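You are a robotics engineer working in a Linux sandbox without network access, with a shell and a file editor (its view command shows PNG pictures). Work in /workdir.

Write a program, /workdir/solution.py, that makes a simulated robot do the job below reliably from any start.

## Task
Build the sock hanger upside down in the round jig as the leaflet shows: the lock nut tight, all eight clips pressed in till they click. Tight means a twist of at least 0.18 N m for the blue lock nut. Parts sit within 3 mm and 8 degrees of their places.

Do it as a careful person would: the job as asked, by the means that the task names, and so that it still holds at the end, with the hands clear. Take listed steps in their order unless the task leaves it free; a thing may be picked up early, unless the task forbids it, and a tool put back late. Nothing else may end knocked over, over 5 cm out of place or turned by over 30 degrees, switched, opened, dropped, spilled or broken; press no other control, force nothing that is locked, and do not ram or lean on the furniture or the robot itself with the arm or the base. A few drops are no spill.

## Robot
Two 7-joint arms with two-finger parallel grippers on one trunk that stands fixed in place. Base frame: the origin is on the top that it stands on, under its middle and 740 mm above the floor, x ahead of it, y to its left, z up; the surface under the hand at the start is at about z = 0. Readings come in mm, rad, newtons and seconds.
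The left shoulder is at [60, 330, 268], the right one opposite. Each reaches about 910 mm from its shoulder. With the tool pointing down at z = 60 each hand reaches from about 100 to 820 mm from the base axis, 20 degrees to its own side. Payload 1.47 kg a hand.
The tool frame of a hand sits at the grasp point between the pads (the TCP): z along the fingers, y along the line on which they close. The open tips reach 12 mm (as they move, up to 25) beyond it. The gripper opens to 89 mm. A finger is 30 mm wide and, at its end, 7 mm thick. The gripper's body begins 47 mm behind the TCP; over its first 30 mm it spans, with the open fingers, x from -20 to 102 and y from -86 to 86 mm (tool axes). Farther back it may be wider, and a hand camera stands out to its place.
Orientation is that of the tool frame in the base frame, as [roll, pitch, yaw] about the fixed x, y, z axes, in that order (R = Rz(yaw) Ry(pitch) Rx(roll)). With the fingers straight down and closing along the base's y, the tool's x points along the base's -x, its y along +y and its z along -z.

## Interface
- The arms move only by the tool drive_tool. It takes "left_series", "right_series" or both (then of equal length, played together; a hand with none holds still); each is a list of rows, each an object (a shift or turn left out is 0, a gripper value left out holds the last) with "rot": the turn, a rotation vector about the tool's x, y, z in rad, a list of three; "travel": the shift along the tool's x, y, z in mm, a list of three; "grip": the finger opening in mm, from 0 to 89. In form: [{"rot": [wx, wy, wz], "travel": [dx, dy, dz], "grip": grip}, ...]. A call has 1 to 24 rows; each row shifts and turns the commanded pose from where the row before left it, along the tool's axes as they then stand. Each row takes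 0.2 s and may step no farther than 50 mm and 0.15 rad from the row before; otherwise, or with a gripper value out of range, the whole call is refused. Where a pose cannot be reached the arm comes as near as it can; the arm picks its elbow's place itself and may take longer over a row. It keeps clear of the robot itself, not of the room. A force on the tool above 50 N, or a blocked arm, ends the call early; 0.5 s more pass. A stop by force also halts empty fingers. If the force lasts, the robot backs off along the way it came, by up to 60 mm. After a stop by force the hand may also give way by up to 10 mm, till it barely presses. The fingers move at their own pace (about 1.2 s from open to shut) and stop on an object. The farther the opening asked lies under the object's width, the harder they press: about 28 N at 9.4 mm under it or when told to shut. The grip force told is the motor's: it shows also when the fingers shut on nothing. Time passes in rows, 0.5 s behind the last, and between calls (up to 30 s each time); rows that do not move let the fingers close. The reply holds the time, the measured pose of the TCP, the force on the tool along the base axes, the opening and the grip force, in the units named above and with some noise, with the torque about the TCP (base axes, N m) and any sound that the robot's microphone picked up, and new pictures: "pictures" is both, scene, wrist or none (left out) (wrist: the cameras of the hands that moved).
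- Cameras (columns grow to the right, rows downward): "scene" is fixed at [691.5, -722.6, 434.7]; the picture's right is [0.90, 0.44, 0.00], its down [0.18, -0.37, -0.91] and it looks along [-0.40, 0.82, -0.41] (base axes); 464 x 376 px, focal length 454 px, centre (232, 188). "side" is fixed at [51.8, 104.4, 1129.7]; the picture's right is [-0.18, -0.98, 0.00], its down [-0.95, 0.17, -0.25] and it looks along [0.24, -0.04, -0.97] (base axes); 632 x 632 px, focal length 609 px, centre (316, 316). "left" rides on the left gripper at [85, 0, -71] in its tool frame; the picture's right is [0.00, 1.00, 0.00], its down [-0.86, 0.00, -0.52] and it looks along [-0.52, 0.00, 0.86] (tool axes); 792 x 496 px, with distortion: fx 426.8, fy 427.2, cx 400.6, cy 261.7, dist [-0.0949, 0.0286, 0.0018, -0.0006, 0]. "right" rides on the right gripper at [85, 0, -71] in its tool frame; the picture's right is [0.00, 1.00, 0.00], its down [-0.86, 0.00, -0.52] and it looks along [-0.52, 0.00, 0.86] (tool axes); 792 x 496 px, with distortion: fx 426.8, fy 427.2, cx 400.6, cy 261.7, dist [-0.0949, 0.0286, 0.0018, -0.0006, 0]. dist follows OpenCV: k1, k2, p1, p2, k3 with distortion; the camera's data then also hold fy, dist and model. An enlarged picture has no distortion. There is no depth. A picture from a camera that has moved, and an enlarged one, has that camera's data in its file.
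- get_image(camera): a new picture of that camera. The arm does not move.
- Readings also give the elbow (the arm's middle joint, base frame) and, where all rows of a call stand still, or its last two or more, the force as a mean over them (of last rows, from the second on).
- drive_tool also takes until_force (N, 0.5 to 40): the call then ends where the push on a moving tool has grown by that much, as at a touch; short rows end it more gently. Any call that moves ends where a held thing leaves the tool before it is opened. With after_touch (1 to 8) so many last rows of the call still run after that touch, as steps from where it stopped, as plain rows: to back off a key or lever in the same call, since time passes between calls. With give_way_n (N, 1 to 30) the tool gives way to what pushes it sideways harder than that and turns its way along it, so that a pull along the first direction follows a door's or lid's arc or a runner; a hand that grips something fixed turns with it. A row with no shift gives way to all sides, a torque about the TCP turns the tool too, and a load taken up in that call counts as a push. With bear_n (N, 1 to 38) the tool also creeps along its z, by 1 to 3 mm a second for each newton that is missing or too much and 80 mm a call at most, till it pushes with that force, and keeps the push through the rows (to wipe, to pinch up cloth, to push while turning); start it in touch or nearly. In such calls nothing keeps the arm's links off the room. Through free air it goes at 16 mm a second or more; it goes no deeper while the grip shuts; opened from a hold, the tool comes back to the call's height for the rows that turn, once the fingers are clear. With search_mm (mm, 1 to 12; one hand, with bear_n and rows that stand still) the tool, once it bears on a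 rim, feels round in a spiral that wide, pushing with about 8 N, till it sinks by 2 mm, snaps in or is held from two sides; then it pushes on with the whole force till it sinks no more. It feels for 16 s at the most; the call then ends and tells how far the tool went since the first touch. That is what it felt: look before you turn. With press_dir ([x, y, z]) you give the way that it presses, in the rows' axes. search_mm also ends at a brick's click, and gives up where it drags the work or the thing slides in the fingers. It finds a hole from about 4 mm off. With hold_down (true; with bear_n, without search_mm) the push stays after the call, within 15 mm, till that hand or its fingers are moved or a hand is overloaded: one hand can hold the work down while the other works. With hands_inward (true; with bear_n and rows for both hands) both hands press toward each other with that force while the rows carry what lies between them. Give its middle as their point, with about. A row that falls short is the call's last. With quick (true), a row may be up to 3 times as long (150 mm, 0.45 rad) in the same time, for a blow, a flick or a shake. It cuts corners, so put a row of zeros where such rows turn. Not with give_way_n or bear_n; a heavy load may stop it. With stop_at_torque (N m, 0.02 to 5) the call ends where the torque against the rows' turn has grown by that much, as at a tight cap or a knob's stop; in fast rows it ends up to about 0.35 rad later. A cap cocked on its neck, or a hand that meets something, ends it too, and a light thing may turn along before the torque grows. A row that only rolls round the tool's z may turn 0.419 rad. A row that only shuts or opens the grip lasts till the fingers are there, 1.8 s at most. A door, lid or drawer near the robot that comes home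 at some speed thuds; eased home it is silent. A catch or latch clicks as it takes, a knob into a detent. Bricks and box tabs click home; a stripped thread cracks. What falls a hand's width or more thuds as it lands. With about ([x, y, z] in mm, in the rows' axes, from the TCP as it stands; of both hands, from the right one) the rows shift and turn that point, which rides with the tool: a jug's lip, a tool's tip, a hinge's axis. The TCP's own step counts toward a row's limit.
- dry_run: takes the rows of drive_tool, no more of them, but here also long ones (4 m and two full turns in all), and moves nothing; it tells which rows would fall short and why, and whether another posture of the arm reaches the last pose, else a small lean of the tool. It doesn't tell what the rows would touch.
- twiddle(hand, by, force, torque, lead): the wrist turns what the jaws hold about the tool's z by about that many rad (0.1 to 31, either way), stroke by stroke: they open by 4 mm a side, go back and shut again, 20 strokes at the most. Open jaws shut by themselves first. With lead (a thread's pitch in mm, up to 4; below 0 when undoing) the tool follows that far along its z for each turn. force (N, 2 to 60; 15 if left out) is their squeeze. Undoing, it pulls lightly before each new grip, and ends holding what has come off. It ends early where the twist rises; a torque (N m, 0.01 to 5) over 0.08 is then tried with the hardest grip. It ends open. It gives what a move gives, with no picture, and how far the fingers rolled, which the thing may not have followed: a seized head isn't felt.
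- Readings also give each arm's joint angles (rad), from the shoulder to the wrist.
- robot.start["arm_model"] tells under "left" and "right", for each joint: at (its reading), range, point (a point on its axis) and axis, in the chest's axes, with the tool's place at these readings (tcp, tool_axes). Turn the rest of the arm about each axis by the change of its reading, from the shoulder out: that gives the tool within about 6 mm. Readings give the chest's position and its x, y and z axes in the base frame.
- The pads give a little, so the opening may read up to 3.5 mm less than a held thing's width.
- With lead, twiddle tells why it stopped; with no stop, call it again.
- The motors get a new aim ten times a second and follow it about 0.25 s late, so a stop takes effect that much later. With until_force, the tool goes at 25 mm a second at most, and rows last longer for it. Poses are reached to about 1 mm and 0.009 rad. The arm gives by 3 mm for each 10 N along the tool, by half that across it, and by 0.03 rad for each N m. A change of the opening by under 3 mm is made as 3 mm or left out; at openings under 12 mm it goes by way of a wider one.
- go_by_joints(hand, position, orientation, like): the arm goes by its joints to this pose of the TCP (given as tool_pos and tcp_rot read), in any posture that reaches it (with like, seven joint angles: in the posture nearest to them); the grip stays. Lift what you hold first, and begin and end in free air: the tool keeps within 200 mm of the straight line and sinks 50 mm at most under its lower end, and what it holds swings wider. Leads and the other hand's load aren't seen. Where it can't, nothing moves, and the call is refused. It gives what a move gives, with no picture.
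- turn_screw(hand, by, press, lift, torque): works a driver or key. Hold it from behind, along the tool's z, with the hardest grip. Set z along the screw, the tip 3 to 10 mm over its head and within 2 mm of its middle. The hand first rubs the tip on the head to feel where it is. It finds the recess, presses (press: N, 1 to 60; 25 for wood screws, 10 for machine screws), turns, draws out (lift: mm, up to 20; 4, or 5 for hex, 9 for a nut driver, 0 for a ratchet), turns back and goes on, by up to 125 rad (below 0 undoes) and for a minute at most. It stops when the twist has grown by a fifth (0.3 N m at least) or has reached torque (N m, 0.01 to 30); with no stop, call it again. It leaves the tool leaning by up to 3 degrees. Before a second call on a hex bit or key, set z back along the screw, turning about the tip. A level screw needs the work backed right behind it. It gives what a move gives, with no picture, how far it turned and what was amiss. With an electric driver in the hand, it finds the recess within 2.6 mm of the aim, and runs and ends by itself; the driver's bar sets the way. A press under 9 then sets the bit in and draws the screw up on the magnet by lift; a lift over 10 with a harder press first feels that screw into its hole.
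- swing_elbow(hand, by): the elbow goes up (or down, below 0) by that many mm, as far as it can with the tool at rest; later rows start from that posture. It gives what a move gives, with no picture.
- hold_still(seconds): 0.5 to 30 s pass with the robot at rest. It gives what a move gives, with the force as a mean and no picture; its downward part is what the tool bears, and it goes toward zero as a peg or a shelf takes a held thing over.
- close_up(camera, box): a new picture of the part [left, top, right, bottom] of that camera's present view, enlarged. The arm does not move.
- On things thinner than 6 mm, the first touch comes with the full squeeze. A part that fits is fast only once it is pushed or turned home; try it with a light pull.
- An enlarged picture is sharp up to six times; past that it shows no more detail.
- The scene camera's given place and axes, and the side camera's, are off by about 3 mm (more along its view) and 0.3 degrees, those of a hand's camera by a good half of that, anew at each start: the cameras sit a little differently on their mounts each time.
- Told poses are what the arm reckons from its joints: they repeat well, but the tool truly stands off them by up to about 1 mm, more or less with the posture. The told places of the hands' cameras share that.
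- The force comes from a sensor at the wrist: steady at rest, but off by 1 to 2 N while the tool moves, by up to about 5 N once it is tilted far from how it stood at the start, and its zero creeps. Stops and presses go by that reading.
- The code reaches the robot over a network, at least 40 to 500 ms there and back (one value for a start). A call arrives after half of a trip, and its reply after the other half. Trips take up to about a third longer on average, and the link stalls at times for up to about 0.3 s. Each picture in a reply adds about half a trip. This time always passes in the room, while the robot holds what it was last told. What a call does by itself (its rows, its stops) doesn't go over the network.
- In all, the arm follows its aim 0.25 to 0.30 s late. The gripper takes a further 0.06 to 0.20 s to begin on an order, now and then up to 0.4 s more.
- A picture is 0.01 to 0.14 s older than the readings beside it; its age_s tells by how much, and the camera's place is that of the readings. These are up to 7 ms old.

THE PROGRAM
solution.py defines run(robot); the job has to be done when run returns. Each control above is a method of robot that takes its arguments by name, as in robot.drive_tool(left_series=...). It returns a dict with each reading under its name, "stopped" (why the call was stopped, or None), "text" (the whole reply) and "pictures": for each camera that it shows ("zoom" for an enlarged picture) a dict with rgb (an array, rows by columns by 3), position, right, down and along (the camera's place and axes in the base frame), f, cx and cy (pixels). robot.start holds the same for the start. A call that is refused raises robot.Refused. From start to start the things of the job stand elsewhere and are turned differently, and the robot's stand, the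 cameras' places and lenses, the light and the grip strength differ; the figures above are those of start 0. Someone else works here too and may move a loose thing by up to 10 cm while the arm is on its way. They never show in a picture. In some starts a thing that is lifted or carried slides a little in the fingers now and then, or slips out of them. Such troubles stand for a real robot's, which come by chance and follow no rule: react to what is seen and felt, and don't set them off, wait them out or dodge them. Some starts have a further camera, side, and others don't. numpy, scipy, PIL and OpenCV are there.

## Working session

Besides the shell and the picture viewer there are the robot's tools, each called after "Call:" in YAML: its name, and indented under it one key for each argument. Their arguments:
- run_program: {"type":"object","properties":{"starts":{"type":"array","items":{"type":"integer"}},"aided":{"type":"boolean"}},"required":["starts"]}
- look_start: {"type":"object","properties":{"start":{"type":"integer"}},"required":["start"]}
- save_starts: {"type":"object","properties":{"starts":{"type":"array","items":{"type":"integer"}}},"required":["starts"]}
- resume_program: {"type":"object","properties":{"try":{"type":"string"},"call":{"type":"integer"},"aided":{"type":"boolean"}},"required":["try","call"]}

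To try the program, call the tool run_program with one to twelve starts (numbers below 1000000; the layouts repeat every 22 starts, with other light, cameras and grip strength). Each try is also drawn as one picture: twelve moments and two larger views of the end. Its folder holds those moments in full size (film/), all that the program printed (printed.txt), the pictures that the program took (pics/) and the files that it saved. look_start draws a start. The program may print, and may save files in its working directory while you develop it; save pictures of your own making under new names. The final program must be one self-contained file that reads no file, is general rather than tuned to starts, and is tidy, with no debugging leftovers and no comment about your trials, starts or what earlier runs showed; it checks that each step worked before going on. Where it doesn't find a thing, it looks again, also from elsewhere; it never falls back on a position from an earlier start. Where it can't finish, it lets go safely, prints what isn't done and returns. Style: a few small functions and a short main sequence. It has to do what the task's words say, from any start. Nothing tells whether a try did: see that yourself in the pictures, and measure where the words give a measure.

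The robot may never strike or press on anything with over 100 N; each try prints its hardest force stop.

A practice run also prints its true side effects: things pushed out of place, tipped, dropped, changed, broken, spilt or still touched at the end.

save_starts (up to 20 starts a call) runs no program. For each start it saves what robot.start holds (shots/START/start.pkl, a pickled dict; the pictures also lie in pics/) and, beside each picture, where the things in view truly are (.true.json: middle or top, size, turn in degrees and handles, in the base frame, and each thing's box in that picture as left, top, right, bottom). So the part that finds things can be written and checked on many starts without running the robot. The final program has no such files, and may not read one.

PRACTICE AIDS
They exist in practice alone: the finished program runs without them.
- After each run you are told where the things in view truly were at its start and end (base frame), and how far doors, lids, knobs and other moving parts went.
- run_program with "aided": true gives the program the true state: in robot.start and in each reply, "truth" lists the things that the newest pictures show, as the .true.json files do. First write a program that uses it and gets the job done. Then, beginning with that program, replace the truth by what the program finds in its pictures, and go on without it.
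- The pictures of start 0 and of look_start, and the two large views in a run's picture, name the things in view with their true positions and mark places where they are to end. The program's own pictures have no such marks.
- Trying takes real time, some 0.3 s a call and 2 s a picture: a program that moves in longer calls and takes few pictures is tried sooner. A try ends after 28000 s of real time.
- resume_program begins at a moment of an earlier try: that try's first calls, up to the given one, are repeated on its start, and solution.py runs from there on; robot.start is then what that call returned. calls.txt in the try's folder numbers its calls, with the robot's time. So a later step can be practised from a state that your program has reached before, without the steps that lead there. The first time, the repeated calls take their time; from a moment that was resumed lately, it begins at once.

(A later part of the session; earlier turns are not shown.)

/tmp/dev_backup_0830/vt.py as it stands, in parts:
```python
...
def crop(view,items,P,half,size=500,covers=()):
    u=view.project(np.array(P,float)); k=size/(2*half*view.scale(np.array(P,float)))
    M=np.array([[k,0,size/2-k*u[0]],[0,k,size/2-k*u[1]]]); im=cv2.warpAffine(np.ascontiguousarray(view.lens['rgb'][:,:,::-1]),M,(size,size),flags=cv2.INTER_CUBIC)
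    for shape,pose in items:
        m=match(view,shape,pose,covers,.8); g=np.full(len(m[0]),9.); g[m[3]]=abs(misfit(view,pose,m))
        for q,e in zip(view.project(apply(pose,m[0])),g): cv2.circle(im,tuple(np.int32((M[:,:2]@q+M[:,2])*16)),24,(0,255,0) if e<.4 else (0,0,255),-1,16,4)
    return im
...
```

Call:
run_program:
  starts: [105,106]
  aided: false

```text
start 105: the program ran to its end; ended at 1253 s after 674 calls; force stops 0; side effects: none; picture: runs/070_start105/film.png
truly, at the start (base frame, mm): white hanger hook middle [511.0, -102.0, 50.0], turned -120.0 degrees; grey pinned hub middle [521.0, -291.0, 9.0], turned -93.0 degrees; long teal arm middle [200.0, 177.0, 8.0], turned -111.0 degrees; short orange arm middle [187.0, 410.0, 8.0], turned -111.0 degrees; long teal arm middle [288.0, 273.0, 8.0], turned -102.0 degrees; short orange arm middle [295.0, 465.0, 8.0], turned -79.0 degrees; long teal arm middle [354.0, 313.0, 8.0], turned -91.0 degrees; short orange arm middle [337.0, 476.0, 8.0], turned -88.0 degrees; long teal arm middle [425.0, 295.0, 8.0], turned -91.0 degrees; short orange arm middle [452.0, 461.0, 8.0], turned -65.0 degrees; yellow swivel clip middle [249.0, -134.0, 31.0], turned -88.0 degrees; yellow swivel clip middle [251.0, -180.0, 31.0], turned -88.0 degrees; yellow swivel clip middle [252.0, -226.0, 31.0], turned -88.0 degrees; yellow swivel clip middle [254.0, -272.0, 31.0], turned -88.0 degrees; yellow swivel clip middle [299.0, -132.0, 31.0], turned -88.0 degrees; yellow swivel clip middle [301.0, -178.0, 31.0], turned -88.0 degrees
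truly, at the end (base frame, mm): white hanger hook middle [365.0, 50.0, 50.0], turned -92.0 degrees; grey pinned hub middle [365.0, 50.0, 71.0], turned -2.0 degrees; long teal arm middle [365.0, 125.0, 80.0], turned 90.0 degrees; short orange arm middle [325.0, 91.0, 80.0], turned 135.0 degrees; long teal arm middle [289.0, 51.0, 80.0], turned -180.0 degrees; short orange arm middle [405.0, 90.0, 80.0], turned 46.0 degrees; long teal arm middle [365.0, -25.0, 80.0], turned -89.0 degrees; short orange arm middle [405.0, 10.0, 80.0], turned -43.0 degrees; long teal arm middle [441.0, 50.0, 80.0], turned 1.0 degrees; short orange arm middle [324.0, 10.0, 80.0], turned -134.0 degrees; yellow swivel clip middle [236.0, 50.0, 102.0], turned 2.0 degrees; yellow swivel clip middle [430.0, -14.0, 102.0], turned 134.0 degrees; yellow swivel clip middle [429.0, 115.0, 102.0], turned -135.0 degrees; yellow swivel clip middle [300.0, 116.0, 102.0], turned -44.0 degrees; yellow swivel clip middle [493.0, 51.0, 102.0], turned -1.0 degrees; yellow swivel clip middle [365.0, -77.0, 102.0], turned -90.0 degrees
The lock nut took a twist of 0.37 N m.
The lock nut is seen 0.3 mm from its place, the clips 1.1 mm at most.
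The sock hanger is built.

start 106: the program ran to its end; ended at 1336 s after 685 calls; force stops 0; side effects: none; picture: runs/070_start106/film.png
truly, at the start (base frame, mm): white hanger hook middle [424.0, -133.0, 50.0], turned -107.0 degrees; grey pinned hub middle [487.0, -242.0, 9.0], turned -127.0 degrees; long teal arm middle [189.0, 295.0, 8.0], turned -126.0 degrees; short orange arm middle [190.0, 423.0, 8.0], turned -108.0 degrees; long teal arm middle [288.0, 298.0, 8.0], turned -81.0 degrees; short orange arm middle [278.0, 428.0, 8.0], turned -108.0 degrees; long teal arm middle [349.0, 261.0, 8.0], turned -89.0 degrees; short orange arm middle [346.0, 465.0, 8.0], turned -92.0 degrees; long teal arm middle [411.0, 239.0, 8.0], turned -100.0 degrees; short orange arm middle [402.0, 421.0, 8.0], turned -91.0 degrees; yellow swivel clip middle [219.0, -208.0, 31.0], turned -76.0 degrees; yellow swivel clip middle [230.0, -252.0, 31.0], turned -76.0 degrees; yellow swivel clip middle [241.0, -297.0, 31.0], turned -76.0 degrees; yellow swivel clip middle [252.0, -342.0, 31.0], turned -76.0 degrees; yellow swivel clip middle [267.0, -196.0, 31.0], turned -76.0 degrees; yellow swivel clip middle [278.0, -240.0, 31.0], turned -76.0 degrees
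truly, at the end (base frame, mm): white hanger hook middle [365.0, 50.0, 50.0], turned -92.0 degrees; grey pinned hub middle [365.0, 51.0, 71.0], turned 88.0 degrees; long teal arm middle [290.0, 51.0, 80.0], turned -179.0 degrees; short orange arm middle [325.0, 91.0, 80.0], turned 136.0 degrees; long teal arm middle [365.0, 126.0, 80.0], turned 91.0 degrees; short orange arm middle [406.0, 91.0, 80.0], turned 47.0 degrees; long teal arm middle [365.0, -25.0, 80.0], turned -90.0 degrees; short orange arm middle [324.0, 10.0, 80.0], turned -134.0 degrees; long teal arm middle [440.0, 50.0, 80.0], turned 0.0 degrees; short orange arm middle [406.0, 9.0, 80.0], turned -45.0 degrees; yellow swivel clip middle [493.0, 51.0, 102.0], turned 1.0 degrees; yellow swivel clip middle [364.0, 178.0, 102.0], turned -88.0 degrees; yellow swivel clip middle [238.0, 50.0, 102.0], turned 0.0 degrees; yellow swivel clip middle [365.0, -78.0, 102.0], turned -91.0 degrees; yellow swivel clip middle [430.0, -15.0, 102.0], turned 134.0 degrees; yellow swivel clip middle [429.0, 116.0, 102.0], turned -134.0 degrees
The lock nut took a twist of 0.37 N m.
The lock nut is seen 0.1 mm from its place, the clips 1.0 mm at most.
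The sock hanger is built.
```

```bash
cd /workdir; cmp solution.py runs/070_start105/solution.py && echo same; python - <<'E'
from PIL import Image
import glob
rs=['066_start97','066_start98','067_start99','067_start100','067_start101','067_start102','067_start104','070_start105','070_start106']
o=Image.new('RGB',(1500,1116))
for i,r in enumerate(rs):
    f=sorted(glob.glob(f'runs/{r}/pics/*_right.png'),key=lambda f:int(f.split('/')[-1].split('_')[0]))[-2]
    o.paste(Image.open(f).crop((110,0,690,432)).resize((500,372)),(i%3*500,i//3*372))
o.save('/tmp/ends.png')
E
```

```text
same
```

View /tmp/ends.png

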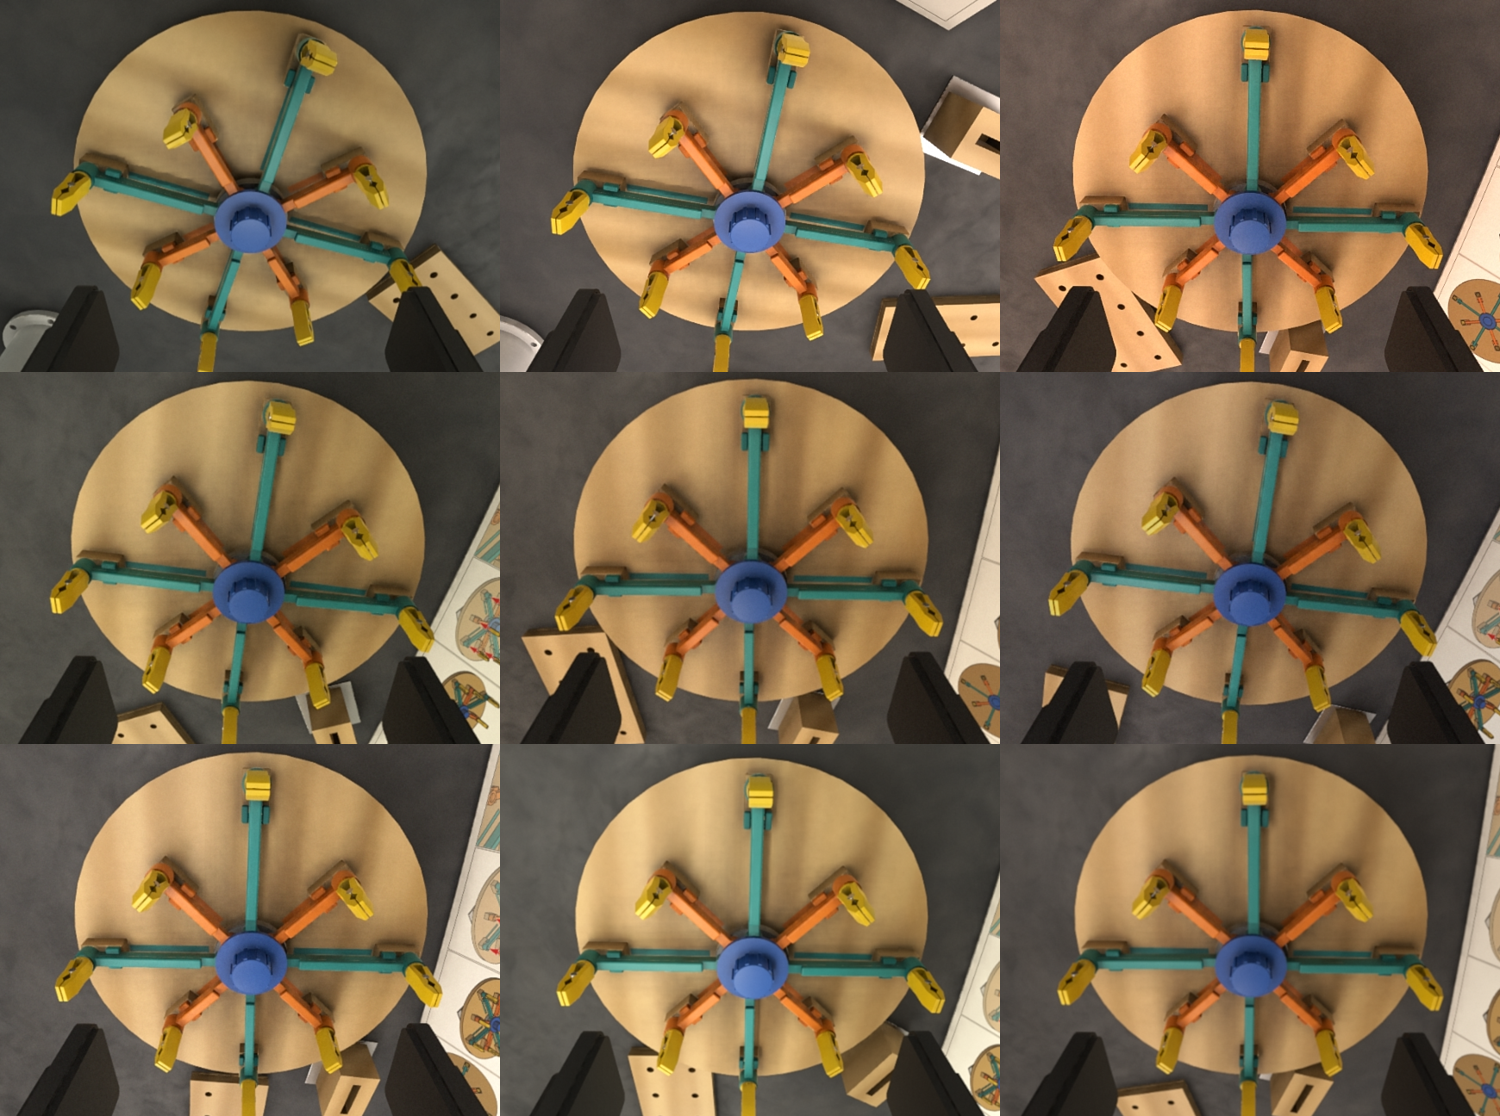

